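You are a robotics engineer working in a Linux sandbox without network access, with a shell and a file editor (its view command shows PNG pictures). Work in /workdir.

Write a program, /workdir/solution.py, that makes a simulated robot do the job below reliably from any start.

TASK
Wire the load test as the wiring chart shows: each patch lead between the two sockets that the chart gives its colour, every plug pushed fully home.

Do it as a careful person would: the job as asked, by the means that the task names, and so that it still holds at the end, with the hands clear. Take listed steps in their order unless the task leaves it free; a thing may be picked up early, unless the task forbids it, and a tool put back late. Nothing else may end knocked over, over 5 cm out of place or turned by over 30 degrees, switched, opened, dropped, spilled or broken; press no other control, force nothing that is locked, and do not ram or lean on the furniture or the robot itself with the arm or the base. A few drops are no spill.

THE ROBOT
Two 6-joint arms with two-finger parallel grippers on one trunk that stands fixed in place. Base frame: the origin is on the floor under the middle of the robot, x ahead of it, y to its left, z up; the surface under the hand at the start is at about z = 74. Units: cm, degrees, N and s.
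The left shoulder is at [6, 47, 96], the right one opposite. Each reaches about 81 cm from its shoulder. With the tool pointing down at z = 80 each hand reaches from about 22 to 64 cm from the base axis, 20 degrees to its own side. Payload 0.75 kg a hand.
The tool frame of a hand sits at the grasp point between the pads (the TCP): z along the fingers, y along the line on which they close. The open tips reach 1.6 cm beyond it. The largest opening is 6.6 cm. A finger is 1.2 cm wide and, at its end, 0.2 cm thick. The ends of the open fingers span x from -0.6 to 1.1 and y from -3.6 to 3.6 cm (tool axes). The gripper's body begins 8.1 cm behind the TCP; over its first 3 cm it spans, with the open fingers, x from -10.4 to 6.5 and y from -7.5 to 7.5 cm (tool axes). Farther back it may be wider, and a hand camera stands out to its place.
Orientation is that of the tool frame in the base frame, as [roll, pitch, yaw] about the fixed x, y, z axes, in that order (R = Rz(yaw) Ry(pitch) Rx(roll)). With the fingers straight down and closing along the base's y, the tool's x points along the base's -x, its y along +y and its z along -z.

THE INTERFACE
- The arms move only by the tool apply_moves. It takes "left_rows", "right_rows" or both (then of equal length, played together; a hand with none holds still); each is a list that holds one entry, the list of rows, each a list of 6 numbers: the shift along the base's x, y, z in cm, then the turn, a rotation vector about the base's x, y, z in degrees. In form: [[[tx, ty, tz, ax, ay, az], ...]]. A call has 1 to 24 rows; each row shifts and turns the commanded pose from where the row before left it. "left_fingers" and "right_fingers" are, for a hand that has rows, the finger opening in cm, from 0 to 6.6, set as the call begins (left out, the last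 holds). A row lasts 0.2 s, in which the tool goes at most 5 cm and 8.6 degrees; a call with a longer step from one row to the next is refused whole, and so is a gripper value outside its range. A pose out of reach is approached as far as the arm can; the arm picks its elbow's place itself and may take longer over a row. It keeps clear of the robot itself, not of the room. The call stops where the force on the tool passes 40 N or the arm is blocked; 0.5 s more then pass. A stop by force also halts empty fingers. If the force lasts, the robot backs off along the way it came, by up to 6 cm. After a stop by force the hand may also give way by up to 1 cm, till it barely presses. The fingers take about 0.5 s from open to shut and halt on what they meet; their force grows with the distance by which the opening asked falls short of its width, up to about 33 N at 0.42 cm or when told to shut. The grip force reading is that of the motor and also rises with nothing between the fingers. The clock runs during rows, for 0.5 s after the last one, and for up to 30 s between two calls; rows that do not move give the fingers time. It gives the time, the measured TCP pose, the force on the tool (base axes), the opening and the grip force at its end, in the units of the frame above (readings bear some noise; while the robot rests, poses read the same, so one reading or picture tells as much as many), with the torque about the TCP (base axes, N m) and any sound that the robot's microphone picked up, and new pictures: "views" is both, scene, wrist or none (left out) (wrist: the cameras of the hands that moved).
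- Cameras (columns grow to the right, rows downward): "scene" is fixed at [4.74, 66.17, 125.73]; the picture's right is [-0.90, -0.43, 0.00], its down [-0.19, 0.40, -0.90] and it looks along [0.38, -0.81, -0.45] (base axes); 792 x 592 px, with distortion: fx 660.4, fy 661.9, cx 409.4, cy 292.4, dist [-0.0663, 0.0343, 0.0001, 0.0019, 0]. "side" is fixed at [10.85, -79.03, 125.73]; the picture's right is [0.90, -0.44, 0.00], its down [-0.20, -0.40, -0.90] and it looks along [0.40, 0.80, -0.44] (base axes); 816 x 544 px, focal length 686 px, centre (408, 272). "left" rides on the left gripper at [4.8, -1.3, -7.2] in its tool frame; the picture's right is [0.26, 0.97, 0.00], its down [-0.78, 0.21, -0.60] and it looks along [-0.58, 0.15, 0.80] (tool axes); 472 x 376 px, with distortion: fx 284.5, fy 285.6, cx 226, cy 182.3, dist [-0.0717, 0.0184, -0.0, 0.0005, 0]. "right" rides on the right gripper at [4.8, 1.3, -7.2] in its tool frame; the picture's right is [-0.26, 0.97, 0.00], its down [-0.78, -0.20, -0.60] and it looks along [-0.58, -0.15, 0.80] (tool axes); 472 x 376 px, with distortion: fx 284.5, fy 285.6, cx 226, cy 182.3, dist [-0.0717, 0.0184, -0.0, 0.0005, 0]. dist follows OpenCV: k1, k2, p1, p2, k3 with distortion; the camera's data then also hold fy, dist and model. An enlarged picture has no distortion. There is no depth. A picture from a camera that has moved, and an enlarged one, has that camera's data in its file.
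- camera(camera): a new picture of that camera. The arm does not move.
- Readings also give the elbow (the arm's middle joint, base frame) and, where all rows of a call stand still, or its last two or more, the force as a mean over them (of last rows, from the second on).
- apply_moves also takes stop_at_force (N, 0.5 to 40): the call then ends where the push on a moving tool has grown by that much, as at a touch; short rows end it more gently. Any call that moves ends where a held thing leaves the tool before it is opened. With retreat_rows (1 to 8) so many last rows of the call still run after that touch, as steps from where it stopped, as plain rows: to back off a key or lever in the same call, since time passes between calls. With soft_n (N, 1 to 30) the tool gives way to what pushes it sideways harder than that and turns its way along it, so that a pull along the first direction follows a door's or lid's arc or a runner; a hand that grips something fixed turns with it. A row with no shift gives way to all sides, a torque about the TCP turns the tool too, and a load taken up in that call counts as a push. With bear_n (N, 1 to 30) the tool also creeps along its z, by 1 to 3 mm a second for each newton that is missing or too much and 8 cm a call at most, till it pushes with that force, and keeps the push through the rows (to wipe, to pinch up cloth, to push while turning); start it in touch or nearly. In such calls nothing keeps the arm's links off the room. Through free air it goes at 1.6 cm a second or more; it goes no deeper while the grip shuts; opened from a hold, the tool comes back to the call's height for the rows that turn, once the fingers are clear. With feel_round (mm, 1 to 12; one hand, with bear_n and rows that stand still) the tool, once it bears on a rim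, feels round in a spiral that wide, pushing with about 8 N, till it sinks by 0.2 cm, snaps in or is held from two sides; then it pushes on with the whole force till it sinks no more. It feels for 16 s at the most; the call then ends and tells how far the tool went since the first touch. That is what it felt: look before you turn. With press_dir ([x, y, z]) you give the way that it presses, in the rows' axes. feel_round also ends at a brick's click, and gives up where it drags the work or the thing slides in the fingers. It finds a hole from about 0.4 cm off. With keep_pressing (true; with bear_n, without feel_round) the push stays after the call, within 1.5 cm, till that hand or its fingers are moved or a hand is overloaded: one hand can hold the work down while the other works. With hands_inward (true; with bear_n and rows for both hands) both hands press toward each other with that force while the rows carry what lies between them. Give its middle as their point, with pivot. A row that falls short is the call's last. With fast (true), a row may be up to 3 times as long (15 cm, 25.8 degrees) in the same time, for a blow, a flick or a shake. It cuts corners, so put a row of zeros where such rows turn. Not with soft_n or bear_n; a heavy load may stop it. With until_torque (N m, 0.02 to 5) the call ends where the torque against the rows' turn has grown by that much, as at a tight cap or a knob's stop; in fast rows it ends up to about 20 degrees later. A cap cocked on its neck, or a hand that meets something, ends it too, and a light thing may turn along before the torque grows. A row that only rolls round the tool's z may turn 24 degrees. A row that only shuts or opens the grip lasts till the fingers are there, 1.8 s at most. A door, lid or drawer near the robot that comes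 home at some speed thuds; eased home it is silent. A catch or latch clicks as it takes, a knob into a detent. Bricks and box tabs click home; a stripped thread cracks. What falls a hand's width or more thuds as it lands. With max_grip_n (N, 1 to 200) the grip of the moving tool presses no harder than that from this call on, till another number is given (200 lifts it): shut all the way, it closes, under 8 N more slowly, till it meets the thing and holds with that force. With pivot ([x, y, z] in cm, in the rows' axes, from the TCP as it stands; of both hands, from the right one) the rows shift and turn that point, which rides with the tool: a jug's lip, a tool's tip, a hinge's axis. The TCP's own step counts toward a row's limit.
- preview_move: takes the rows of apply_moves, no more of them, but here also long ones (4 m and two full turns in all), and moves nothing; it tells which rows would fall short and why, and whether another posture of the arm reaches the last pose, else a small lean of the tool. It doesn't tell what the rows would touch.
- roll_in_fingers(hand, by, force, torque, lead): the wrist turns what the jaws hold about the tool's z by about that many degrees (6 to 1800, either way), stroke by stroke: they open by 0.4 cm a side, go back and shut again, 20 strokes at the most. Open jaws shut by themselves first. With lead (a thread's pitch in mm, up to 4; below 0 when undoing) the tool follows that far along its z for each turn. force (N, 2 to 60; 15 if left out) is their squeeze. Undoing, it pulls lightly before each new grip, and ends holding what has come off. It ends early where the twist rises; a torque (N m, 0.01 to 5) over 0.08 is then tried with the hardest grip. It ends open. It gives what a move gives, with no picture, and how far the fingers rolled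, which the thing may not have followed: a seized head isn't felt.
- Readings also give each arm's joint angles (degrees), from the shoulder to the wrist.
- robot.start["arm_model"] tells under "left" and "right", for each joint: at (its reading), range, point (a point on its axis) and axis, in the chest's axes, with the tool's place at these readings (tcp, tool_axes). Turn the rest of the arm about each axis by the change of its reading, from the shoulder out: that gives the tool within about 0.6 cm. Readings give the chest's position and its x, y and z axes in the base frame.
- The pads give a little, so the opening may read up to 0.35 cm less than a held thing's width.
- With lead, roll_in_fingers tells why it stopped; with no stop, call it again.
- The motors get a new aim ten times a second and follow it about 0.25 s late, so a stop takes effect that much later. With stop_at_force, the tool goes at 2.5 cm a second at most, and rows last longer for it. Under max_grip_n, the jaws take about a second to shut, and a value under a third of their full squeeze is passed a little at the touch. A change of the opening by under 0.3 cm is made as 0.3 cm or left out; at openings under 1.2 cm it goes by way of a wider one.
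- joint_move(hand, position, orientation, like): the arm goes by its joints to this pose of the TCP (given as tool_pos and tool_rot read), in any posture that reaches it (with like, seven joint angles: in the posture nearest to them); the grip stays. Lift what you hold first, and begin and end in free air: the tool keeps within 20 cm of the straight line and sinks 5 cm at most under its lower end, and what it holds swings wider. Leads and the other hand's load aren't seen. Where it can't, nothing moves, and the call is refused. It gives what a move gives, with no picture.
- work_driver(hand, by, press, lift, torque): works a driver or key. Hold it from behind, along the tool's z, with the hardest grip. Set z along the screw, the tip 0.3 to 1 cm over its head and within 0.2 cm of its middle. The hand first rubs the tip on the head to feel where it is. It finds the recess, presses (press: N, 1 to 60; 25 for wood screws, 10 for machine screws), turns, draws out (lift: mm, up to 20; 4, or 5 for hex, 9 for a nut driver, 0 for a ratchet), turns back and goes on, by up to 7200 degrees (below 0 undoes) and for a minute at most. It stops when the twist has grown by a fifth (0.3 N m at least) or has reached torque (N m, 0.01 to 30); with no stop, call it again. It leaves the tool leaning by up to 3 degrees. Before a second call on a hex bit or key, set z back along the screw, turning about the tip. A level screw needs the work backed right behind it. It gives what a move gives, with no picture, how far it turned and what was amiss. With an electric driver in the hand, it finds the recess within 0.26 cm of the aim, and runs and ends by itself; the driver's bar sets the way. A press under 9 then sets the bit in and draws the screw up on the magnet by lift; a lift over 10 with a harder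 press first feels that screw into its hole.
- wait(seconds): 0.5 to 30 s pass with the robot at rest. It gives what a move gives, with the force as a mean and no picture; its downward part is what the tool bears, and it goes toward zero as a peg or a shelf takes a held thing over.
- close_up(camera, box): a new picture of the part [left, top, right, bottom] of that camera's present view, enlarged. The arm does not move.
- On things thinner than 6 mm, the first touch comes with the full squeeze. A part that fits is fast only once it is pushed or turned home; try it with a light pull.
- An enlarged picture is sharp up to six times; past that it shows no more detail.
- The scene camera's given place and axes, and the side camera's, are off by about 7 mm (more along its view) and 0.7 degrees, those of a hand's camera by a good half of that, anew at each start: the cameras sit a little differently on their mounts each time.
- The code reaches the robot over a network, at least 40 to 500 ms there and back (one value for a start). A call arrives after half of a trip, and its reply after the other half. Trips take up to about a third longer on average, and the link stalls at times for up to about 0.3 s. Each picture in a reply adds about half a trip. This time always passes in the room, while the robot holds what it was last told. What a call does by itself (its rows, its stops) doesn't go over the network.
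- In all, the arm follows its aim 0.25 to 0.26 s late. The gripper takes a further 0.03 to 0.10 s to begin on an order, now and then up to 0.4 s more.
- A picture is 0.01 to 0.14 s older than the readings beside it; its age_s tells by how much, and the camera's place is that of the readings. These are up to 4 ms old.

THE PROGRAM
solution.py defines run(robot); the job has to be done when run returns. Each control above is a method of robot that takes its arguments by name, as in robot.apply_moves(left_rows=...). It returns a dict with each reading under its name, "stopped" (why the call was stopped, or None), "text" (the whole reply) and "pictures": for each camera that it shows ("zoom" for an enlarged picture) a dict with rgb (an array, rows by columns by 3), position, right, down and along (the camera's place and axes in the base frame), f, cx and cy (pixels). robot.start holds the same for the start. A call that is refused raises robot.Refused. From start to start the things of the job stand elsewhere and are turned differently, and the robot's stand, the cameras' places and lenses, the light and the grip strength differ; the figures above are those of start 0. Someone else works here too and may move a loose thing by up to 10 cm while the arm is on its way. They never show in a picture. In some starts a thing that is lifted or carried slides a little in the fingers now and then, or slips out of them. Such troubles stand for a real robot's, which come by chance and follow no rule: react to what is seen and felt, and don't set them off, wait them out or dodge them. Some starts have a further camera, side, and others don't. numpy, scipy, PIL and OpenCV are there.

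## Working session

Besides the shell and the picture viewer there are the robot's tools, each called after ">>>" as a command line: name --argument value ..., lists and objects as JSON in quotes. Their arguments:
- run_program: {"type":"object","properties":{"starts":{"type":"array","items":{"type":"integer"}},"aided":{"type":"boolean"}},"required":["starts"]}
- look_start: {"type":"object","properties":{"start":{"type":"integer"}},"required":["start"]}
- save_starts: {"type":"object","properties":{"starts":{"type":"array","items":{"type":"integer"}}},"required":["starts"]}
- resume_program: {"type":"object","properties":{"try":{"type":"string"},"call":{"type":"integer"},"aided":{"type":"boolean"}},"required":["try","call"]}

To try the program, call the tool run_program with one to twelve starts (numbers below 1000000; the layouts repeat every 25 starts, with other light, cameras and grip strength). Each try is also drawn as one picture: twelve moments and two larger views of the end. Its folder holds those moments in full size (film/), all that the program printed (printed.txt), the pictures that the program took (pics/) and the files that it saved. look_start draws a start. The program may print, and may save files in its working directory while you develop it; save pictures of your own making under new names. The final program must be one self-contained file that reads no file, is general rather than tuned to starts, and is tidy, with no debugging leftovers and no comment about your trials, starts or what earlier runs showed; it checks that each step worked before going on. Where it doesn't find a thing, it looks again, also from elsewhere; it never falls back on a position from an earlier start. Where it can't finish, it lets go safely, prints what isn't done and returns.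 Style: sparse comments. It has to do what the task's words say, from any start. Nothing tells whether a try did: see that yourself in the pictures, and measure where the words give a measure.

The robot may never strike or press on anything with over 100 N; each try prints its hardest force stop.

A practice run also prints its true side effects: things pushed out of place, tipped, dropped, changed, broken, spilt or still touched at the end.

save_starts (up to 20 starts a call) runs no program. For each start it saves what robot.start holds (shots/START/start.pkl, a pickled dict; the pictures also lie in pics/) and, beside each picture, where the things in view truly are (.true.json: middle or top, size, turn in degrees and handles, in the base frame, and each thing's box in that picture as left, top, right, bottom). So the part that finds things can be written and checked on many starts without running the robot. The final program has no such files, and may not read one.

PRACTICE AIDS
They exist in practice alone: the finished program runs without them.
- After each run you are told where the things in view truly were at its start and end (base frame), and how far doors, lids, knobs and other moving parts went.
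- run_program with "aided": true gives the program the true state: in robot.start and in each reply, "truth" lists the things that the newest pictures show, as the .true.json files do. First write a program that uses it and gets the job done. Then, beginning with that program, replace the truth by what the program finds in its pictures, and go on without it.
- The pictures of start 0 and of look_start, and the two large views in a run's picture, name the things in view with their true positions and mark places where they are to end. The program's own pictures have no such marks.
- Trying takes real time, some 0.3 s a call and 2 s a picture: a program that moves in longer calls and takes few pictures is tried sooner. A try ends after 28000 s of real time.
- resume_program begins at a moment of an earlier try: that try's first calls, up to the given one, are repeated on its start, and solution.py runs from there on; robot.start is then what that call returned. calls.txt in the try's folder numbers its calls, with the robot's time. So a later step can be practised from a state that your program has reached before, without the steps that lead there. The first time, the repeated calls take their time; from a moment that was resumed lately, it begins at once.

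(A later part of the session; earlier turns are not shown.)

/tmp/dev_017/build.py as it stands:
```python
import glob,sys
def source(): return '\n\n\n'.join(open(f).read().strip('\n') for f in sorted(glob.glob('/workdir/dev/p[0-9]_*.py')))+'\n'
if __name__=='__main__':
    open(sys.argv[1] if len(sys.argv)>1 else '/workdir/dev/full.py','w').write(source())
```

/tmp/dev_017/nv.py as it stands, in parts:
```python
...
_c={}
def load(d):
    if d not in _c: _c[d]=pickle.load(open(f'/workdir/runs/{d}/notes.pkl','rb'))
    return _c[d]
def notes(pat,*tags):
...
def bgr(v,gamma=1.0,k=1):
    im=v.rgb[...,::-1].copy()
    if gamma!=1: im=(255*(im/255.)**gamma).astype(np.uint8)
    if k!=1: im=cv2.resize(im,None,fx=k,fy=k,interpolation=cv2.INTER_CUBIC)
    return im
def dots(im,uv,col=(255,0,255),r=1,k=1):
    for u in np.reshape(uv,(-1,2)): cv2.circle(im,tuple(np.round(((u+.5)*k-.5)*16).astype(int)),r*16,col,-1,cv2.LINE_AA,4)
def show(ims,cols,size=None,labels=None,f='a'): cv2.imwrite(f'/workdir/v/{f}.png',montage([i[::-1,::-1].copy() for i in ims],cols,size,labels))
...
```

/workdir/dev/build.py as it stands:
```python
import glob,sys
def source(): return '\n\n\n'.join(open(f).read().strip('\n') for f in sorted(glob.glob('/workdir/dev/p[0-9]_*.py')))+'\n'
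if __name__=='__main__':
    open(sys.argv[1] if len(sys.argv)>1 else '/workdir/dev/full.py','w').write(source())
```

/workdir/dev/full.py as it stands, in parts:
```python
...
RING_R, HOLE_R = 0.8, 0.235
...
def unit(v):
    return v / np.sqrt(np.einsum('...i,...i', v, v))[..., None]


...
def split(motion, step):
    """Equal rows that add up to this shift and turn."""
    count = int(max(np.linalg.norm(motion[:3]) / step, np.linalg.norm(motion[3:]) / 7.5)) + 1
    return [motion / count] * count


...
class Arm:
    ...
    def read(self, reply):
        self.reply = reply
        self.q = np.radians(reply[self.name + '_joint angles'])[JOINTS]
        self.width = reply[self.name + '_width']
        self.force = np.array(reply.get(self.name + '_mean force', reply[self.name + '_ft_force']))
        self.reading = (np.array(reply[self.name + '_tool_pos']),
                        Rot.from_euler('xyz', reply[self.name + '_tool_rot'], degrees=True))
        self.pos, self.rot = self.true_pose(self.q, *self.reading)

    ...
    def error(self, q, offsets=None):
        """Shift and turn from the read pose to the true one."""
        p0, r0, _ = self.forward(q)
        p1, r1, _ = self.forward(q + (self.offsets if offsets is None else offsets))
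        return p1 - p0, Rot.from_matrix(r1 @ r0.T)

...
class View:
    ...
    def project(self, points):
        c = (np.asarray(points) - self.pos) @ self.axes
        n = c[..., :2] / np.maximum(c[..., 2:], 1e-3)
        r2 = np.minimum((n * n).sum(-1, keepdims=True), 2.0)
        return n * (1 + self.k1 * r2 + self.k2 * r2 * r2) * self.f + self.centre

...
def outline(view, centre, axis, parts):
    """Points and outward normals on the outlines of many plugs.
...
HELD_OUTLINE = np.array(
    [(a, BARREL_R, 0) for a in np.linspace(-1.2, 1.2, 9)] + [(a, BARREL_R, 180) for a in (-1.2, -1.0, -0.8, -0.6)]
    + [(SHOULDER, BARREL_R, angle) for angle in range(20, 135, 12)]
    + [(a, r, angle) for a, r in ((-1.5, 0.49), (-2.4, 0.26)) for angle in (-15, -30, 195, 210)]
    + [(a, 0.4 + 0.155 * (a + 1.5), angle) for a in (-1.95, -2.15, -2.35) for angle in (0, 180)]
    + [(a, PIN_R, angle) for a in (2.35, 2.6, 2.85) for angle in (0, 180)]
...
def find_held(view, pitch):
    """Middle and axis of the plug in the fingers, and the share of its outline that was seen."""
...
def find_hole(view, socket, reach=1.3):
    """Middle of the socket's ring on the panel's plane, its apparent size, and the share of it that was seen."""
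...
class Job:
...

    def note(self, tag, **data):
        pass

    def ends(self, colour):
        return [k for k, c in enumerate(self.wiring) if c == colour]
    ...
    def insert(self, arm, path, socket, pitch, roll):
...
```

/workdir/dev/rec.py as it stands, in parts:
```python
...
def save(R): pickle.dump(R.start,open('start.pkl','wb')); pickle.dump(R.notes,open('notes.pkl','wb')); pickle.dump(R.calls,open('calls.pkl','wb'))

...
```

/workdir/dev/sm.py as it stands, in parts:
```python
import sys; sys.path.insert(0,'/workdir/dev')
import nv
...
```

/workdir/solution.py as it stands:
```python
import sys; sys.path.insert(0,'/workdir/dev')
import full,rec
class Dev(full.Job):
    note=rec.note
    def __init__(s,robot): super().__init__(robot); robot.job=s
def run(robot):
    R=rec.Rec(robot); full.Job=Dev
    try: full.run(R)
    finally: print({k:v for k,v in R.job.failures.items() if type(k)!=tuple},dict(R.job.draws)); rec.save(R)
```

```bash
cd /workdir; cat > dev/final.py <<'E'
import re,sys
sys.path.insert(0,'/workdir/dev')
import build
s=build.source()
s=s.replace("    def note(self, tag, **data):\n        pass\n\n","")
s=re.sub(r"^ *self\.note\(.*\)\n","",s,flags=re.M)
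s=re.sub(r"except (\w+) as trouble:\n(?=(?: {12,}(?!.*trouble).*\n)+(?! {12}))",r"except \1:\n",s)
open(sys.argv[1] if len(sys.argv)>1 else '/workdir/solution.py','w').write(s)
E
python3 dev/final.py /tmp/sol.py; python3 -m pyflakes /tmp/sol.py 2>&1 | head; grep -n "except\|note" /tmp/sol.py; python3 dev/sm.py '021_start10' '021_start11' | cut -c1-220; cat /tmp/al2.py; cat /tmp/push3.py
```

```text
python3.13: No module named pyflakes
1025:        """Look at neighbouring sockets and note which hold a plug, and which of these are home."""
1152:        except Moved:
1154:        except Failed as trouble:
1167:            except Exception:
1178:    except Exception as trouble:
== 021_start10 clean 8
45 red(0.9 42,7,-56) s2 l 25,0,0,0 a a miss0.09 a P20+
69 bla(0.8 43,-9,8) s3 r 25,0,0,25 a46h26>1.7 !!plug sits badly in fingers
82 blu(0.9 42,-24,-37) s9 r 25,0,0,0 a54h31 !!plug sits badly in fingers
95 gre(0.8 45,-3,26) s8 r 25,0,0,0 a52 !!plug sits badly in fingers
149 gre(0.9 41,-20,-31) s8 r 25,0,0,0 way1.1/0.5 a46h28 !!plug sits badly in fingers
185 bla(0.6 47,-0,4) s3 l 25,-5,0,0 way1.6/-4.0S !!other leads lie too near black D2.2(34,-3>30,1)
203 bla(0.6 44,3,18) s3 l 25,-5,0,0 way4.2/-3.5S !!other leads lie too near black D1.8(34,-6>30,-10) D1.8(34,-6>30,-10)
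215 gre(0.7 44,-15,-49) s8 r 25,0,0,0 !!green is not where it was
216 bla(0.9 43,0,21) s3 l 25,-5,0,0 way1.2/-3.5 a50>1.8 !!plug sits badly in fingers
232 blu(1.0 42,-28,-14) s9 r 25,0,0,0 a58 a62h38 ah26 miss0.46 ah17 a a ah31 P20+
290 gre(0.8 40,-16,-62) s8 r 25,0,0,0 a56h21 a56h25 a54>1.4 a50>1.6 !!plug sits badly in fingers
310 bla(0.7 43,4,42) s3 l 25,-5,0,0 way1.7/-4.0 !!plug has slipped out of fingers
324 gre(0.8 42,-18,-57) s8 r 25,0,0,0 a52 a54 a48h16 a52h24 a58 a50 !!pin cannot be lined up
349 bla(0.6 46,2,27) s3 l 25,-10,0,0 way1.3/-3.5 a60>1.9 !!plug sits badly in fingers
366 gre(0.8 44,9,49) s7 r 25,0,0,0 way0.9/2.5S !!other leads lie too near green D2.6(33,-5>25,-13)
400 gre(0.9 39,-19,-21) s8 r 25,0,0,0 way3.6/0.5S !!other leads lie too near green D2.6(28,-4>25,6)
416 gre(0.9 36,-10,-33) s8 r 25,0,0,0 a48 a54h30 miss0.22 a50h15 a54 a56 a52h28 a52h39 a52h37 !!pin cannot be lined up
== 021_start11 clean 7
97 yel(0.9 38,8,30) s4 r 25,5,0,0 a a miss-0.03 a a P20+
128 yel(0.9 37,9,80) s1 l 25,0,0,0 a a miss-0.07 a a miss0.03 a a miss0.04 a a miss0.14 !!pin does not find hole
168 yel(0.7 43,6,44) s1 l 25,-5,0,0 way1.1/3.0S !!other leads lie too near yellow D2.4(34,-8>30,-15)
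180 yel(0.9 39,-1,57) s1 l 15,-10,0,-5 a a miss0.02 a a miss0.13 a a a miss-0.02 a a a miss0.18 !!pin does not find hole
228 yel(0.9 45,-10,-27) s1 r 25,0,0,25 a a a miss0.10 a a a miss0.11 a a a miss-0.03 a a a P18+
335 blu(0.9 42,-40,-61) s9 r 25,0,0,0 way0.4/0.0S !!other leads lie too near blue D2.6(35,-23>30,-13)
346 blu(0.7 35,-26,-78) s9 r 25,0,0,0 way0.5/0.0S a a P20+ I4:0.31,0.30
393 yel(0.9 43,2,-33) s4 r 25,10,0,0 a a miss-0.28 a a P18+
import sys; sys.path.insert(0,'/workdir/dev')
import nv
from nv import *
from collections import defaultdict
SY=np.array([21.2,16.8,9.7,5.3,-1.4,-5.8,-10.2,-14.6,-21.0,-25.4]); D=defaultdict(list)
for run in sorted(glob.glob('/workdir/runs/'+sys.argv[1])):
  for n in notes(run.split('/')[-1],'aim'):
    if n['miss'][0]>1.6 or n['miss'][0]<.3 or n['seen']<.65 or n['share']<.4: continue
    v=n['view']; a=v.arm; pe=getattr(a,'panel_error',0)
    hole=np.array([51.6,SY[n['socket']]+5*round((n['sockets'][:,1]-SY).mean()/5),78])
    t=min((t for t in n['truth'] if 'plug' in t['name']),key=lambda t:np.linalg.norm(np.array(t['centre'])-hole+[3,0,0]))
    h,size,share=find_hole(v,n['sockets'][n['socket']]+pe*X,0.9)
    ax=unit(np.r_[1,np.radians(n['axis'])]); est_tip=h-n['miss']
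    tip=np.array(t['centre'])+2.3*ax
    h0=v.pos+(h-v.pos)*(1-pe/(h-v.pos)[0]); hs=v.pos+(h-v.pos)/size; hc=v.pos+(h-v.pos)/size**.4
    e=(hole-tip)-(h0-est_tip); e[1]*=a.side
    ec=(hole-tip)-(hc-est_tip); ec[1]*=a.side
    frame = v.rot * attitude(0, n['pitch']).inv(); loc=frame.inv().apply(est_tip-PIN_TIP*ax-v.tcp)
    D[n['run'],a.name[0]].append(np.r_[e,(hs-h0)[0],loc,share,n['pitch'],n['socket'],ec,pe])
  nv._c.clear()
pickle.dump(dict(D),open('/tmp/al2.pkl','wb'))
for k in sorted(D): A=np.array(D[k]); print(k,len(A),'true-raw',A[:,:3].mean(0),'sd',A[:,:3].std(0),'size dx %.2f sd %.2f'%(A[:,3].mean(),A[:,3].std()),A[:,4:7].mean(0),'used',A[:,10:].mean(0))
A=np.vstack(list(D.values())); print(A.mean(0),A.std(0),sep='\n'); print(np.corrcoef(A[:,:8].T)[:3])
for cols in([],[3],[3,6],[3,4,6],[3,4,6,7]):
  for j in (0,1,2):
    M=np.c_[A[:,cols],np.ones(len(A))]; p=np.linalg.lstsq(M,A[:,j],rcond=None)[0]; print(cols,j,p,'%.3f'%(A[:,j]-M@p).std())
import sys; sys.path.insert(0,'/workdir/dev')
from nv import *
SY=np.array([21.2,16.8,9.7,5.3,-1.4,-5.8,-10.2,-14.6,-21.0,-25.4])
for p in sorted(glob.glob('/workdir/runs/'+sys.argv[1]+'/notes.pkl')):
    d=p.split('/')[-2]; N=load(d); C=pickle.load(open(f'/workdir/runs/{d}/calls.pkl','rb'))
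    last=None
    for i,n in enumerate(N):
        if n['tag']=='aim': last=n
        if n['tag'] in('pushed','missed') and last is not None:
            if n['tag']=='missed' and N[i+1]['tag']=='pushed': continue
            if n['tag']=='pushed' and n['heard'] and n['load']<=int(sys.argv[2]): last=None; continue
            a=last['view'].arm; h=a.name
            hole=np.array([51.6,SY[last['socket']]+5*round((n['sockets'][:,1]-SY).mean()/5),78])
            t=min((t for t in last['truth'] if 'plug' in t['name']),key=lambda t:np.linalg.norm(np.array(t['centre'])-hole+[3,0,0]))
            c=np.array(t['centre'])-hole
            p0=np.array(a.reading[0]); s=''
            for k in range(last['n'],n['n']):
                r=C[k][2]
                if h+'_tool_pos' not in r: continue
                F=r.get(h+'_mean force',r[h+'_ft_force'])
                dp=np.array(r[h+'_tool_pos'])-p0
                if k==last['n']: d1=dp[1:]
                s+=' %.2f/%d'%(dp[0]+c[0]+51.6-49.3,-F[0])+('!' if r['stopped'] else '')
            print(d[9:],n['n'],h[0],'s%d'%last['socket'],'pe %.2f xe %.2f'%(a.panel_error,-c[0]-2.3-last['miss'][0]),'est',-last['miss'][1:],'true',c[1:],int(t['yaw']+90),t['tilt'],'d1',d1,'miss' if n['tag']=='missed' else 'OK' if n['heard'] else 'NO',s)
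            last=None
```

```bash
cd /workdir; cat > /tmp/aimv.py <<'E'
import sys; sys.path.insert(0,'/workdir/dev')
import nv
from nv import *
N=[n for n in notes(sys.argv[1],'aim') if eval(sys.argv[2])]
a,b=map(int,sys.argv[3].split(':')); N=N[a:b]
ims=[];L=[]
for n in N:
    v=n['view']; im=bgr(v,.7)
    c,ax,seen=find_held(v,n['pitch'])
    parts = HELD_OUTLINE * [1, 1, v.arm.side] + [0, 0, 90 - 90 * v.arm.side]
    dots(im,v.project(outline(v,c[None],ax[None],parts)[0][0]),r=2)
    h,size,share=find_hole(v,n['sockets'][n['socket']]+v.arm.panel_error*X,1.3)
    t=np.radians(np.arange(0,360,20)); dots(im,v.project(h+size*RING_R*np.c_[0*t,np.cos(t),np.sin(t)]),(0,255,255),2)
    ims.append(im); L.append('%s %.2f %.2f'%(n['id'][3:],seen,share))
print(N[0]['view'].rgb.shape,N[0]['view'].f)
show(ims,int(sys.argv[4]),(int(sys.argv[5]),int(int(sys.argv[5])*376/472)),L)
E
OMP_NUM_THREADS=1 python3 /tmp/aimv.py 021_start10 "n['seen']<.6" 0:6 3 560
```

```text
(376, 472, 3) [572. 572.]
```

View /workdir/v/a.png

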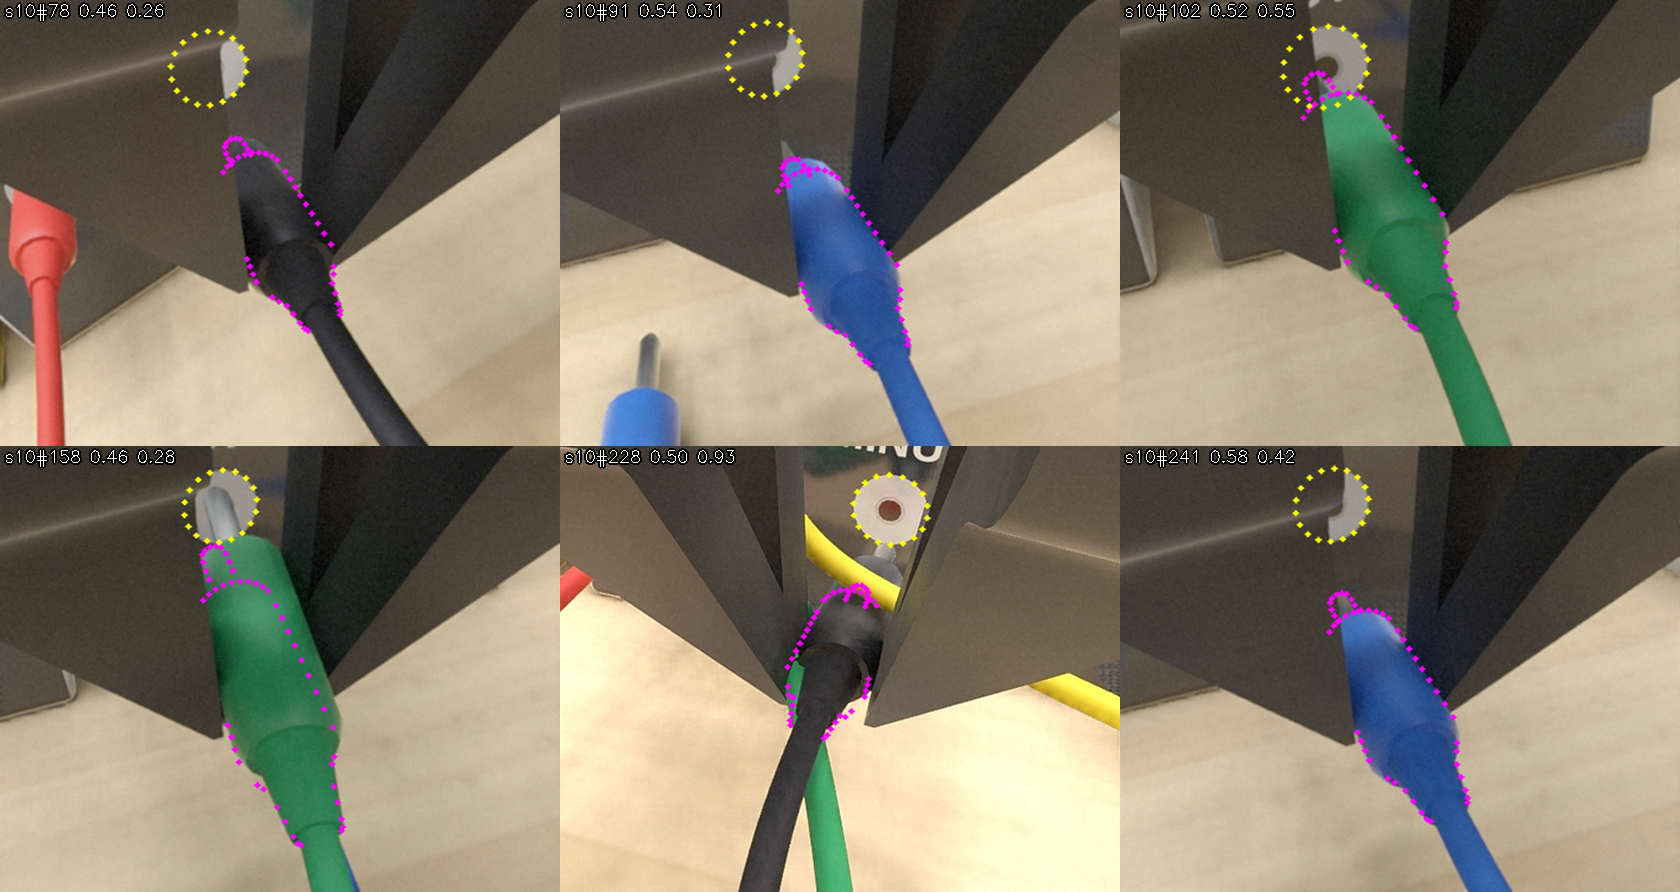

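```bash
cd /workdir; cat > /tmp/mo.py <<'E'
import sys; sys.path.insert(0,'/workdir/dev')
import nv
from nv import *
for run in sorted(r for p in sys.argv[1:] for r in glob.glob('/workdir/runs/'+p)):
    N=notes(run.split('/')[-1],'aim')
    for h in('left','right'):
        M=[n for n in N if n['view'].arm.name==h]
        if not M: continue
        v=M[0]['view']; cam=v.rot.inv().apply(v.pos-v.tcp)
        A=np.array([[n['seen'],n['share'],n.get('ahead',np.nan)] for n in M])
        print(run[-11:],h[0],len(M),'mount',v.arm.mount,'cam',cam,'med',np.median(A,0),'ahead 10/90',np.percentile(A[:,2],[10,90]))
    nv._c.clear()
E
python3 /tmp/mo.py '017*' '021*'; OMP_NUM_THREADS=1 python3 /tmp/push3.py '021*' 18 | cut -c1-190 | tail -60
```

```text
/017_start1 l 17 mount [-0.48 -0.28  0.43] cam [ 4.32 -1.57 -6.86] med [0.75 0.62 0.83] ahead 10/90 [0.03 1.04]
/017_start1 r 27 mount [-0.12 -0.24  0.39] cam [ 4.54  1.11 -6.87] med [0.79 0.82 0.8 ] ahead 10/90 [0.59 0.93]
/017_start2 l 9 mount [-0.23  0.2  -0.15] cam [ 4.61 -1.09 -7.43] med [0.85 0.92 0.42] ahead 10/90 [0.35 0.94]
/017_start2 r 12 mount [ 0.55  0.13 -0.22] cam [ 5.22  1.41 -7.43] med [0.77 0.81 0.76] ahead 10/90 [0.42 1.49]
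/017_start3 l 21 mount [-0.    0.15 -0.04] cam [ 4.79 -1.13 -7.32] med [0.85 0.82 0.49] ahead 10/90 [0.21 0.61]
/017_start3 r 45 mount [-0.7   0.17  0.05] cam [ 4.21  1.53 -7.3 ] med [0.81 0.67 0.34] ahead 10/90 [-0.11  0.92]
/017_start4 l 13 mount [-0.74  0.36  0.17] cam [ 4.08 -0.93 -7.1 ] med [0.85 0.92 0.77] ahead 10/90 [0.53 0.82]
/017_start4 r 21 mount [-0.27 -0.25  0.72] cam [ 4.44  1.12 -6.5 ] med [0.77 0.81 0.59] ahead 10/90 [0.37 0.93]
/017_start5 l 21 mount [ 0.07 -0.12 -0.59] cam [ 4.9  -1.43 -7.85] med [0.77 0.81 1.08] ahead 10/90 [0.39 1.14]
/017_start5 r 22 mount [-0.3  -0.18  0.06] cam [ 4.64  0.98 -7.31] med [0.83 0.88 0.93] ahead 10/90 [0.44 1.1 ]
/017_start7 l 23 mount [-0.33 -0.02  0.45] cam [ 4.51 -1.3  -6.81] med [0.77 0.76 0.19] ahead 10/90 [0.01 0.76]
/017_start7 r 14 mount [ 0.11 -0.09 -0.61] cam [ 4.77  1.07 -7.84] med [0.81 0.91 0.75] ahead 10/90 [0.57 0.9 ]
/021_start0 l 13 mount [-0.21  0.2  -0.  ] cam [ 4.64 -1.07 -7.29] med [0.75 0.92 0.65] ahead 10/90 [0.21 0.69]
/021_start0 r 21 mount [-0.04  0.37 -0.65] cam [ 4.72  1.49 -7.94] med [0.85 0.84 0.97] ahead 10/90 [0.91 1.05]
021_start10 l 13 mount [-0.58  0.41  0.57] cam [ 4.24 -0.88 -6.7 ] med [0.73 0.92 1.07] ahead 10/90 [0.57 1.65]
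021_start10 r 42 mount [-0.15  0.41  0.63] cam [ 4.54  1.76 -6.59] med [0.57 0.39 0.72] ahead 10/90 [0.33 1.35]
021_start11 l 22 mount [-0.16 -0.29 -0.17] cam [ 4.67 -1.57 -7.44] med [0.84 0.7  0.7 ] ahead 10/90 [0.59 0.8 ]
021_start11 r 32 mount [-0.1   0.08  0.19] cam [ 4.61  1.33 -7.05] med [0.77 0.8  0.81] ahead 10/90 [0.67 1.32]
021_start12 l 16 mount [ 0.1  -0.21  0.17] cam [ 4.91 -1.5  -7.06] med [0.73 0.79 0.82] ahead 10/90 [0.54 1.17]
021_start12 r 18 mount [-0.3  -0.2   0.35] cam [ 4.6   1.21 -7.02] med [0.83 0.82 0.33] ahead 10/90 [0.21 0.43]
/021_start8 l 10 mount [-0.61 -0.03  0.25] cam [ 4.18 -1.3  -7.04] med [0.72 0.84 0.49] ahead 10/90 [0.34 0.81]
/021_start8 r 13 mount [-0.77 -0.06  0.9 ] cam [ 4.17  1.16 -6.48] med [0.77 0.82 0.78] ahead 10/90 [0.55 0.8 ]
/021_start9 l 22 mount [-0.45 -0.11 -0.13] cam [ 4.37 -1.41 -7.41] med [0.79 0.83 0.77] ahead 10/90 [0.42 1.19]
/021_start9 r 10 mount [-0.29  0.04  0.02] cam [ 4.37  1.31 -7.25] med [0.82 0.85 1.11] ahead 10/90 [0.62 1.25]
0 195 r s3 pe 0.39 xe -0.13 est [-0.02  0.2 ] true [0.  0.1] 0 90 d1 [0.28 0.15] NO  -0.67/7 0.40/9 0.52/15 0.95/14 1.11/16 1.16/24 1.20/-4!
0 223 r s5 pe 0.39 xe -0.11 est [-0.    0.05] true [0. 0.] 0 89 d1 [0.31 0.24] miss  -0.59/6 -0.02/16 0.00/19
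0 232 r s5 pe 0.49 xe -0.30 est [0.14 0.05] true [ 0.1 -0.1] 0 89 d1 [-0.01  0.02] miss  -0.36/6 0.10/12
0 257 r s6 pe 0.59 xe -0.53 est [0.03 0.09] true [ 0.  -0.2] 0 91 d1 [0.11 0.19] miss  -0.26/6 0.08/19
0 301 r s9 pe 0.49 xe -0.30 est [0.07 0.  ] true [ 0.  -0.2] 0 90 d1 [-0.01  0.24] OK  -0.46/5 0.53/9 0.62/10 0.77/8 1.00/12 1.25/17 1.67/19
10 41 l s0 pe 0.35 xe -0.25 est [-0.11  0.14] true [ 0.  -0.1] -1 91 d1 [ 0.12 -0.06] OK  -0.23/5 0.47/10 0.83/10 0.96/12 0.99/17 1.16/19 1.49/17 1.73/22
10 56 l s2 pe 0.33 xe -0.18 est [-0.11  0.11] true [ 0.  -0.1] -1 91 d1 [-0.04  0.02] miss  -0.39/5 0.10/14
10 66 l s2 pe 0.36 xe -0.23 est [ 0.02 -0.05] true [ 0.1 -0.3] -1 93 d1 [-0.14  0.38] OK  -0.28/5 0.54/9 0.80/10 0.97/12 0.99/17 1.02/21 1.64/14
10 143 l s1 pe 0.25 xe -0.08 est [-0.06  0.19] true [0. 0.] -1 91 d1 [ 0.05 -0.12] OK  -0.45/4 0.47/10 0.76/9 0.95/12 0.98/19 1.08/19 1.25/23 1.65/20
10 249 r s9 pe 0.35 xe -0.44 est [-0.11  0.25] true [-0.1  0. ] 1 91 d1 [ 0.29 -0.06] miss  -0.25/5 0.40/15 0.49/12 0.59/15
10 266 r s9 pe 0.35 xe -0.44 est [-0.05  0.11] true [ 0.  -0.1] 1 91 d1 [0.06 0.07] OK  -0.23/5 0.75/7 0.87/9 0.96/12 1.02/16 1.06/18 1.30/18 1.54/17
10 429 r s8 pe 0.21 xe 0.02 est [-0.08  0.04] true [0.1 0.3] 2 95 d1 [0.11 0.08] miss  -0.68/4 -0.05/12 -0.06/15
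10 468 r s7 pe 0.32 xe -0.23 est [0.24 0.13] true [0.2 0. ] 0 90 d1 [-0.15  0.05] OK  -0.43/5 0.48/10 0.71/8 0.90/11 0.98/13 1.08/17 1.51/16
10 504 r s8 pe 0.27 xe -0.28 est [0.   0.05] true [0.1 0. ] 1 91 d1 [0.09 0.12] OK  -0.39/4 0.47/9 0.73/9 0.90/12 0.98/15 1.02/20 1.13/19 1.31/17 1.55/22
11 72 r s8 pe 0.35 xe -0.14 est [-0.04 -0.01] true [ 0.  -0.1] 0 90 d1 [0.12 0.19] OK  -0.46/5 0.43/7 0.51/11 0.73/9 1.02/11 1.10/19 1.58/15
11 92 r s7 pe 0.34 xe -0.08 est [0.02 0.13] true [0. 0.] 0 91 d1 [0.04 0.11] OK  -0.56/4 0.38/7 0.61/8 0.95/8 1.16/14 1.33/18 1.74/17
11 112 r s4 pe 0.51 xe -0.36 est [0.19 0.03] true [ 0.2 -0.2] 0 91 d1 [-0.03  0.13] miss  -0.27/5 0.08/14
11 124 r s4 pe 0.47 xe -0.29 est [0.01 0.24] true [0. 0.] 0 91 d1 [-0.07 -0.01] OK  -0.29/5 0.62/12 0.97/8 1.07/13 1.21/16 1.30/20 1.69/20
11 140 l s1 pe 0.15 xe -0.12 est [0.02 0.04] true [-0.  -0.1] 0 91 d1 [-0.23  0.08] miss  -0.45/6 -0.04/15
11 147 l s1 pe 0.08 xe -0.14 est [-0.04  0.3 ] true [-0.   0.2] 0 90 d1 [-0.15 -0.1 ] miss  -0.45/6 0.04/13
11 154 l s1 pe 0.07 xe -0.04 est [-0.08  0.28] true [-0.1  0.2] 0 90 d1 [-0.03 -0.28] miss  -0.43/6 -0.02/17
11 161 l s1 pe 0.07 xe -0.11 est [-0.12  0.21] true [-0.1  0.1] 0 90 d1 [ 0.04 -0.19] miss  -0.41/6 0.17/18
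11 193 l s1 pe 0.13 xe -0.12 est [0.14 0.14] true [0.1 0.1] 1 88 d1 [-0.33 -0.07] miss  -0.42/6 0.00/17
11 200 l s1 pe 0.12 xe -0.05 est [-0.07  0.23] true [-0.1  0.1] 1 91 d1 [-0.03 -0.09] miss  -0.30/6 0.09/14
11 209 l s1 pe 0.17 xe -0.10 est [0.01 0.03] true [-0.  -0.1] 0 89 d1 [-0.22  0.1 ] miss  -0.41/7 -0.01/15
11 219 l s1 pe 0.14 xe -0.10 est [-0.15  0.16] true [-0.2  0.1] 0 89 d1 [ 0.16 -0.17] miss  -0.43/7 0.17/19 0.19/17
11 242 r s1 pe 0.40 xe -0.24 est [0.03 0.23] true [0.1 0. ] 0 91 d1 [ 0.03 -0.08] miss  -0.50/7 0.08/16
11 251 r s1 pe 0.44 xe -0.29 est [-0.04  0.1 ] true [-0.  -0.1] 0 91 d1 [0.08 0.06] miss  -0.34/8 0.12/17
11 260 r s1 pe 0.48 xe -0.32 est [-0.03  0.21] true [-0.  0.] 0 90 d1 [-0.03 -0.01] miss  -0.29/9 0.02/19
11 312 r s5 pe 0.48 xe -0.18 est [0.04 0.2 ] true [0.  0.1] 0 90 d1 [ 0.07 -0.12] OK  -0.47/4 0.48/9 0.87/9 1.08/13 1.20/14 1.45/17 1.66/23
11 364 r s9 pe 0.50 xe -0.34 est [-0.02  0.05] true [ 0.  -0.1] 0 90 d1 [0.02 0.12] OK  -0.33/5 0.60/11 0.89/6 1.06/11 1.13/13 1.24/16 1.48/19 1.69/20
11 406 r s4 pe 0.49 xe -0.51 est [-0.01  0.14] true [-0.1  0. ] 1 90 d1 [ 0.14 -0.18] miss  0.00/5 0.05/15
12 31 r s8 pe 0.35 xe -0.11 est [0.09 0.13] true [0.1 0. ] -1 91 d1 [-0.1  -0.03] OK  -0.47/5 0.49/10 0.79/7 1.01/12 1.17/16 1.24/20 1.66/19
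12 52 r s7 pe 0.37 xe -0.27 est [0.08 0.09] true [ 0.1 -0.1] 0 91 d1 [0.01 0.04] OK  -0.31/5 0.52/11 0.92/8 1.01/13 1.16/13 1.22/20 1.62/18
12 93 l s1 pe 0.35 xe -0.43 est [-0.15  0.09] true [-0.1 -0.2] 0 91 d1 [0.01 0.01] miss  -0.17/5 0.15/17
12 105 l s1 pe 0.26 xe -0.30 est [-0.12  0.2 ] true [-0.1  0. ] 1 90 d1 [ 0.01 -0.03] OK  -0.28/5 0.61/10 1.02/7 1.07/16 1.19/17 1.28/22 1.70/22
12 120 l s4 pe 0.18 xe -0.17 est [-0.03  0.12] true [-0.1 -0.1] 1 91 d1 [-0.11  0.06] miss  -0.64/6 0.03/15
12 164 l s0 pe 0.13 xe -0.20 est [0.02 0.07] true [0.1 0. ] 0 90 d1 [-0.1  -0.05] OK  -0.28/5 0.61/8 0.84/8 1.05/9 1.20/14 1.31/19 1.40/22 1.80/16
12 205 r s9 pe 0.25 xe -0.01 est [0.04 0.07] true [0.1 0.1] -1 89 d1 [ 0.05 -0.03] OK  -0.53/5 0.54/7 0.58/9 0.81/9 1.13/12 1.27/19 1.74/16
12 253 r s3 pe 0.41 xe -0.11 est [-0.04  0.19] true [0.  0.1] 178 89 d1 [0.12 0.  ] miss  -0.56/9 -0.01/7 0.01/13
12 285 r s5 pe 0.55 xe -0.22 est [0.1  0.25] true [0.1 0.1] 180 89 d1 [ 0.01 -0.18] miss  -0.46/6 0.04/18
12 299 r s5 pe 0.61 xe -0.27 est [0.07 0.15] true [0.1 0. ] 180 88 d1 [0.01 0.08] OK  -0.42/6 0.53/9 0.96/6 1.08/16 1.16/20 1.25/25 1.67/22
8 32 r s8 pe 0.35 xe -0.26 est [-0.07  0.04] true [-0.1 -0.1] 1 91 d1 [0.25 0.11] OK  -0.30/5 0.50/9 0.84/8 1.01/11 1.12/14 1.20/19 1.32/21 1.71/18
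8 90 l s1 pe 0.38 xe -0.23 est [-0.14  0.08] true [-0.2 -0.1] 1 90 d1 [0.03 0.14] OK  -0.42/5 0.54/9 0.97/9 1.07/14 1.16/16 1.23/19 1.63/19
8 110 l s0 pe 0.33 xe -0.31 est [-0.22  0.07] true [-0.2 -0.1] 181 90 d1 [ 0.17 -0.01] OK  -0.25/4 0.67/8 0.86/8 0.89/9 0.99/12 1.13/16 1.48/14
8 126 l s2 pe 0.11 xe 0.00 est [-0.21  0.06] true [-0.3  0. ] 179 90 d1 [ 0.18 -0.15] miss  -0.58/5 0.01/16
8 192 r s5 pe 0.42 xe -0.15 est [-0.06  0.22] true [-0.1  0.1] 0 88 d1 [0.17 0.08] OK  -0.58/6 0.54/13 0.92/12 0.95/18 1.00/20 1.19/19 1.65/18
8 212 r s6 pe 0.46 xe -0.33 est [0.05 0.35] true [0.  0.1] 1 90 d1 [ 0.04 -0.13] OK  -0.33/6 0.45/12 0.53/15 0.84/15 0.89/16 0.95/18 0.98/21 1.81/19
8 236 r s9 pe 0.47 xe -0.47 est [-0.01  0.18] true [-0.1  0. ] 1 90 d1 [0.01 0.  ] OK  -0.21/5 0.59/11 0.68/12 1.07/9 1.11/13 1.14/16 1.25/19 1.43/22 1.82/18
9 32 r s8 pe 0.35 xe -0.09 est [0.12 0.2 ] true [0.1 0.1] 0 89 d1 [-0.03 -0.14] OK  -0.55/5 0.45/9 0.69/9 0.97/13 1.03/17 1.18/20 1.49/18 1.68/20
9 67 l s4 pe 0.35 xe -0.25 est [-0.06  0.2 ] true [-0.1  0. ] 0 89 d1 [ 0.07 -0.05] miss  -0.36/7 0.16/16
9 76 l s4 pe 0.41 xe -0.27 est [0.02 0.17] true [0. 0.] 1 90 d1 [-0.06  0.1 ] miss  -0.38/7 0.13/15
9 85 l s4 pe 0.45 xe -0.30 est [0.06 0.16] true [ 0.  -0.1] 0 90 d1 [-0.17  0.04] miss  -0.44/6 0.06/17
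9 94 l s4 pe 0.43 xe -0.15 est [-0.01  0.16] true [0. 0.] 0 89 d1 [-0.11  0.14] miss  -0.56/9 0.06/12
9 117 l s0 pe 0.49 xe -0.36 est [-0.13  0.31] true [-0.1  0.1] 0 88 d1 [ 0.03 -0.15] OK  -0.23/5 0.56/10 1.01/8 1.12/15 1.26/19 1.33/23 1.70/21
9 160 l s2 pe 0.41 xe -0.29 est [-0.11  0.16] true [-0.1 -0.1] 0 91 d1 [ 0.08 -0.04] OK  -0.30/6 0.52/12 0.87/10 0.93/16 0.93/19 0.95/21 1.62/21
9 192 r s9 pe 0.42 xe -0.24 est [0.14 0.07] true [ 0.1 -0.1] 0 90 d1 [-0.13  0.08] OK  -0.32/4 0.55/6 0.76/7 1.00/9 1.08/13 1.18/16 1.48/17 1.69/22
9 223 r s6 pe 0.40 xe -0.16 est [0.07 0.1 ] true [0. 0.] 1 90 d1 [0.03 0.01] OK  -0.43/5 0.54/9 0.92/8 1.09/13 1.20/16 1.36/23 1.67/18
9 302 l s3 pe 0.31 xe -0.00 est [-0.06  0.19] true [-0.1  0.2] 1 88 d1 [-0.06 -0.07] OK  -0.54/6 0.49/12 0.54/15 0.85/13 0.97/21 1.02/23 1.24/16 1.64/18
9 370 l s4 pe 0.25 xe -0.15 est [-0.03 -0.06] true [ 0.  -0.1] 180 89 d1 [-0.02  0.28] OK  -0.45/6 0.52/10 0.85/10 1.06/15 1.17/19 1.26/21 1.65/23
```

```bash
cd /workdir; cat > /tmp/ent.py <<'E'
import sys; sys.path.insert(0,'/workdir/dev')
import nv
from nv import *
SY=np.array([21.2,16.8,9.7,5.3,-1.4,-5.8,-10.2,-14.6,-21.0,-25.4]); R=[]
for p in sorted(r for q in sys.argv[1:] for r in glob.glob('/workdir/runs/'+q+'/notes.pkl')):
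    d=p.split('/')[-2]; N=load(d); C=pickle.load(open(f'/workdir/runs/{d}/calls.pkl','rb'))
    last=fed=None
    for i,n in enumerate(N):
        if n['tag']=='aim': last=n; fed=None
        if n['tag']=='fed': fed=n
        if n['tag'] in('pushed','missed') and fed is not None:
            a=last['view'].arm; h=a.name
            hole=np.array([51.6,SY[last['socket']]+5*round((n['sockets'][:,1]-SY).mean()/5),78])
            t=min((t for t in last['truth'] if 'plug' in t['name']),key=lambda t:np.linalg.norm(np.array(t['centre'])-hole+[3,0,0]))
            ax=unit(np.r_[1,np.radians(last['axis'])]); tip=np.array(t['centre'])+2.3*ax-hole
            lever=a.rot.inv().apply(np.array(t['centre'])+2.3*ax-hole+0)*0+a.rot.inv().apply([3.1+last['ahead'],0,-1.4])
            def at(k):
                r=C[k][2]; return np.array(r[h+'_tool_pos'])+Rot.from_euler('xyz',r[h+'_tool_rot'],degrees=True).apply(lever)
            p0=a.reading[0]+a.reading[1].apply(lever)
            sh,tu=a.error(a.q)
            f=at(fed['n']-1)-p0; b=at(fed['n'])-p0
            R.append(np.r_[n['tag']=='pushed',last['socket'],a.side,tip,fed['miss'],fed['left'],f,b,int(d[9:]),fed['n'],fed['arm'].pos-a.pos])
            fed=None
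    nv._c.clear()
R=np.array(R); np.save('/tmp/ent.npy',R)
print(len(R),R[:,0].mean()); print([ '%d:%d/%d'%(s,R[R[:,1]==s,0].sum(),(R[:,1]==s).sum()) for s in range(10)])
im=np.full((500,1500,3),255,np.uint8)
tip,miss,left,f,b,dp=R[:,3:6],R[:,6:9],R[:,9:12],R[:,12:15],R[:,15:18],R[:,20:23]
for k,P in enumerate((tip+dp,-left,tip+b)):
    for g in np.arange(-.4,.41,.1):
        c=(0,0,0) if abs(g)<.01 else (220,220,220)
        cv2.line(im,(int(250+500*k+g*550),0),(int(250+500*k+g*550),500),c); cv2.line(im,(500*k+20,int(250+g*550)),(500*k+480,int(250+g*550)),c)
    for r,p in zip(R,P):
        u=(int(250+500*k+p[1]*r[2]*550),int(250-p[2]*550)); cv2.putText(im,'%d'%r[1],(u[0]-5,u[1]+5),0,.5,(0,150,0) if r[0] else (0,0,255),2)
cv2.imwrite('/workdir/v/a.png',im)
print('aim true',(tip+miss).mean(0),(tip+miss).std(0),'left',left.mean(0),left.std(0),'tip-vs-tcp',(f-dp).mean(0),(f-dp).std(0))
E
python3 /tmp/ent.py '021*' '020*' '019*'
```

```text
94 0.6808510638297872
['0:6/7', '1:6/19', '2:6/8', '3:7/8', '4:7/14', '5:7/10', '6:7/8', '7:6/6', '8:6/7', '9:6/7']
aim true [-0.01  0.    0.03] [0.1  0.05 0.09] left [0.39 0.   0.03] [0.06 0.1  0.07] tip-vs-tcp [-0. -0. -0.] [0.01 0.01 0.01]
```

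View /workdir/v/a.png

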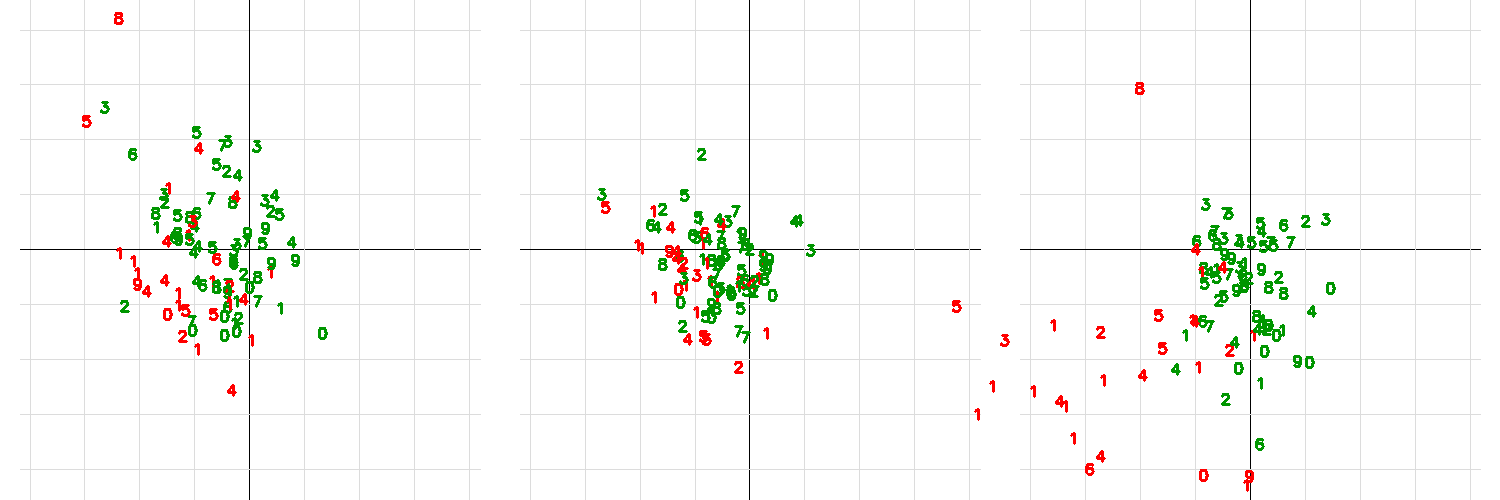

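```bash
cd /workdir; cat > /tmp/fe.py <<'E'
import sys; sys.path.insert(0,'/workdir/dev')
import nv
from nv import *
ims=[];L=[]
for run,h,k in(('021_start10','right',5),('021_start10','left',1),('021_start11','left',1),('021_start0','right',1),('021_start8','right',1),('021_start12','left',2)):
    n=[n for n in notes(run,'aim') if n['view'].arm.name==h][k]; v=n['view']; im=bgr(v,.6); s=-v.arm.side; w=v.arm.width/2
    for x,c in((0.6,(0,255,255)),(0.9,(255,0,255)),(1.2,(0,255,0)),(1.5,(255,255,0))):
        dots(im,v.project(v.tcp+v.rot.apply([[x,s*w,z] for z in np.arange(1.6,-4,-.4)])),c,1)
    ims.append(im); L.append(n['id']); nv._c.clear()
show(ims,3,(600,478),L)
E
python3 /tmp/fe.py
```

```text
(no output)
```

View /workdir/v/a.png

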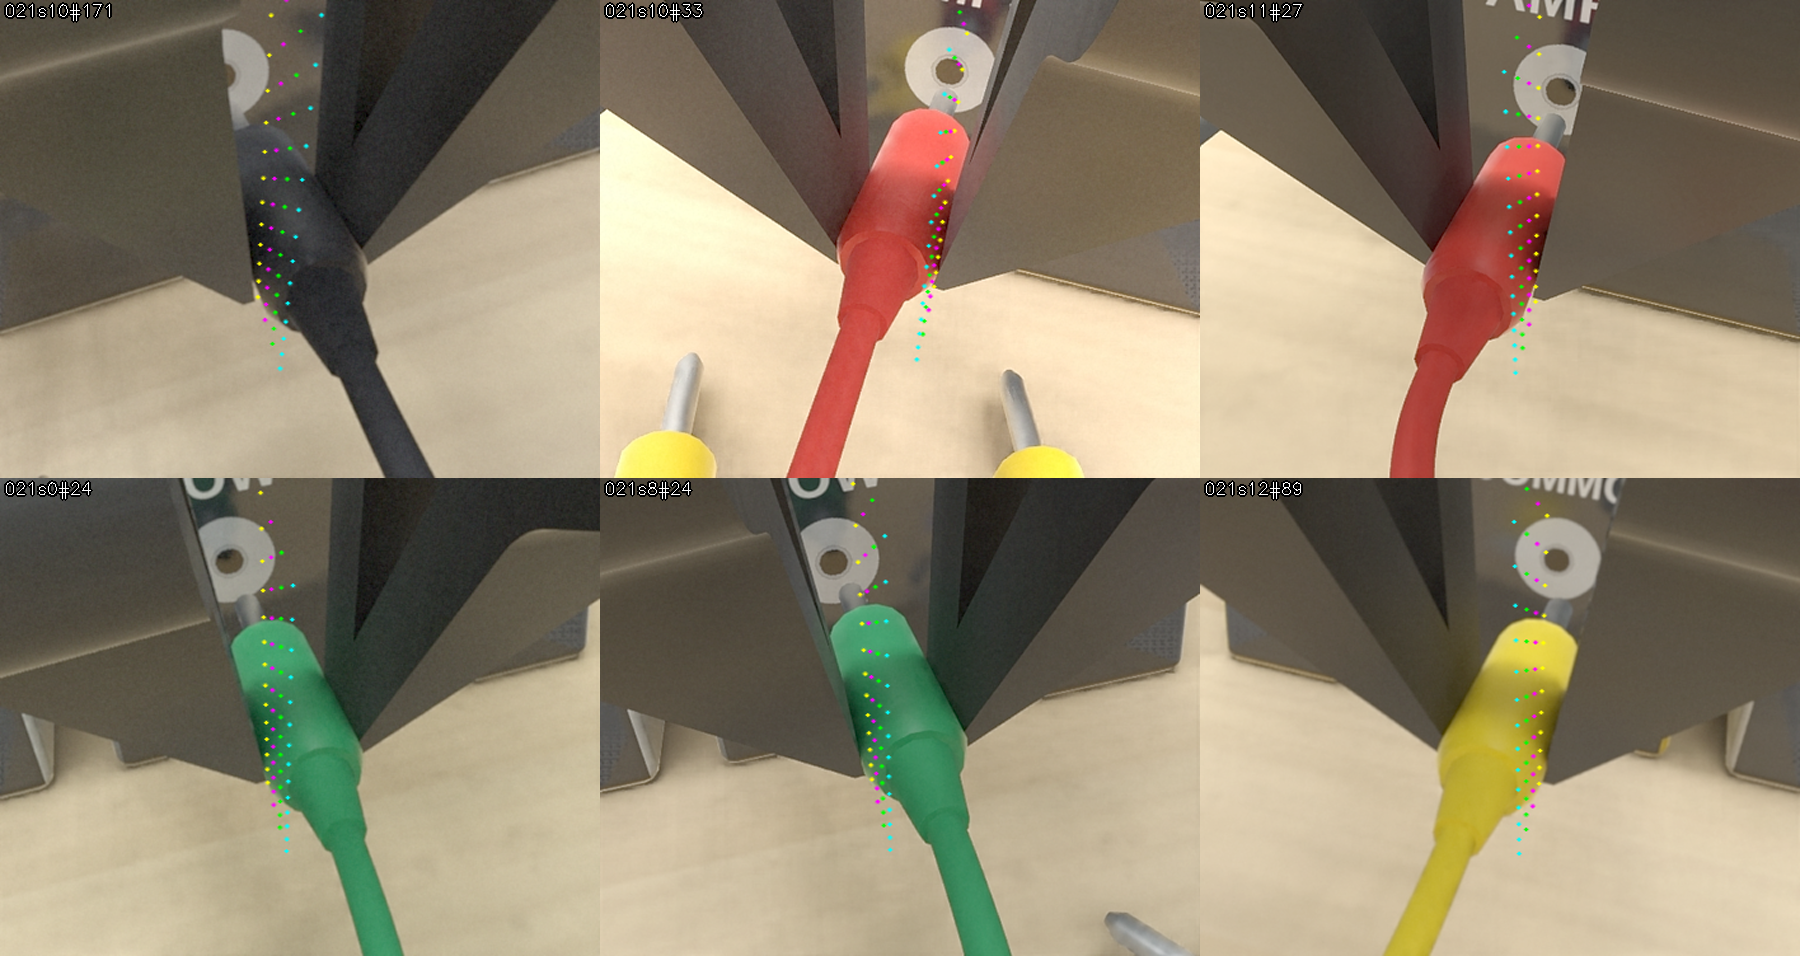

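```bash
cd /workdir; cat > /tmp/fe2.py <<'E'
import sys; sys.path.insert(0,'/workdir/dev')
import nv
from nv import *
D=[]
for run,h,k,pts in(('021_start10','right',5,[(253,302),(222,32)]),('021_start10','left',1,[(338,287),(400,150)]),('021_start11','left',1,[(335,296),(383,88)]),('021_start0','right',1,[(265,302),(208,142)]),('021_start8','right',1,[(262,297),(195,110)]),('021_start12','left',2,[(348,302),(410,142)])):
    n=[n for n in notes(run,'aim') if n['view'].arm.name==h][k]; D.append((n['view'],np.array([471,375])-np.array(pts)*472/600)); nv._c.clear()
def f(p):
    o=[]
    for v,P in D:
        s=-v.arm.side; a,b=v.project(v.tcp+v.rot.apply([[0.6,s*p[0],1.6],[p[1],s*p[2],-3]])); d=unit(b-a)
        o+=list((P-a)@[d[1],-d[0]]*s)
    return np.array(o)
r=least_squares(f,[.6,1.2,1]); print(r.x,r.fun.reshape(-1,2),[round(v.arm.width,2) for v,_ in D])
E
python3 /tmp/fe2.py
```

```text
[0.59 1.28 1.05] [[ 0.04 -3.45]
 [-0.34 -4.54]
 [-4.77 -9.57]
 [-2.54  4.99]
 [ 1.45  0.05]
 [ 2.11 17.08]] [1.06, 1.06, 1.06, 1.06, 1.04, 1.04]
```

```bash
cd /workdir; cat > /tmp/mk.py <<'E'
import sys; sys.path.insert(0,'/workdir/dev')
import nv
from nv import *
SY=np.array([21.2,16.8,9.7,5.3,-1.4,-5.8,-10.2,-14.6,-21.0,-25.4]); S=[]
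for run in sorted(r for p in sys.argv[1:] for r in glob.glob('/workdir/runs/'+p)):
  for n in notes(run.split('/')[-1],'aim'):
    hole=np.array([51.6,SY[n['socket']]+5*round((n['sockets'][:,1]-SY).mean()/5),78])
    v=n['view']; a=v.arm
    t=min((t for t in n['truth'] if 'plug' in t['name']),key=lambda t:np.linalg.norm(np.array(t['centre'])-v.tcp+[-1.2,0,1.4]))
    a.clear=None; v.clear=None
    S.append(dict(id=n['id'],view=v,pitch=n['pitch'],socket=n['sockets'][n['socket']]+a.panel_error*X,hole=hole,t=t,axis=n['axis'],seen=n['seen'],share=n['share'],miss=n['miss'],ahead=n['ahead']))
  nv._c.clear()
pickle.dump(S,open('/tmp/aims.pkl','wb')); print(len(S),S[0]['t'])
A=np.array([[s['t']['yaw']+90,s['t']['tilt']-90,*s['axis']] for s in S if s['seen']>.7])
for m in(abs(A[:,0])<45,abs(A[:,0])>135):
    B=A[m]; B[:,0]=(B[:,0]+90)%180-90; print(m.sum(),np.polyfit(B[:,0],B[:,2],1),np.polyfit(B[:,1],B[:,3],1),np.std(B[:,0]-B[:,2]),np.std(B[:,1]+B[:,3]))
E
python3 /tmp/mk.py '021*' '017_start1' '017_start3'
```

```text
342 {'name': 'green patch plug', 'centre': [46.5, -15.0, 78.8], 'size': [1.2, 1.2, 4.6], 'yaw': -90.0, 'tilt': 88, 'foot_top_z': [78.0, 79.6]}
238 [ 0.4  -0.02] [ 0.93 -0.12] 1.2209333151524824 4.342066477557951
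20 [ 0.17 -0.2 ] [1.12 0.21] 1.200978176299526 2.982837376791757
```

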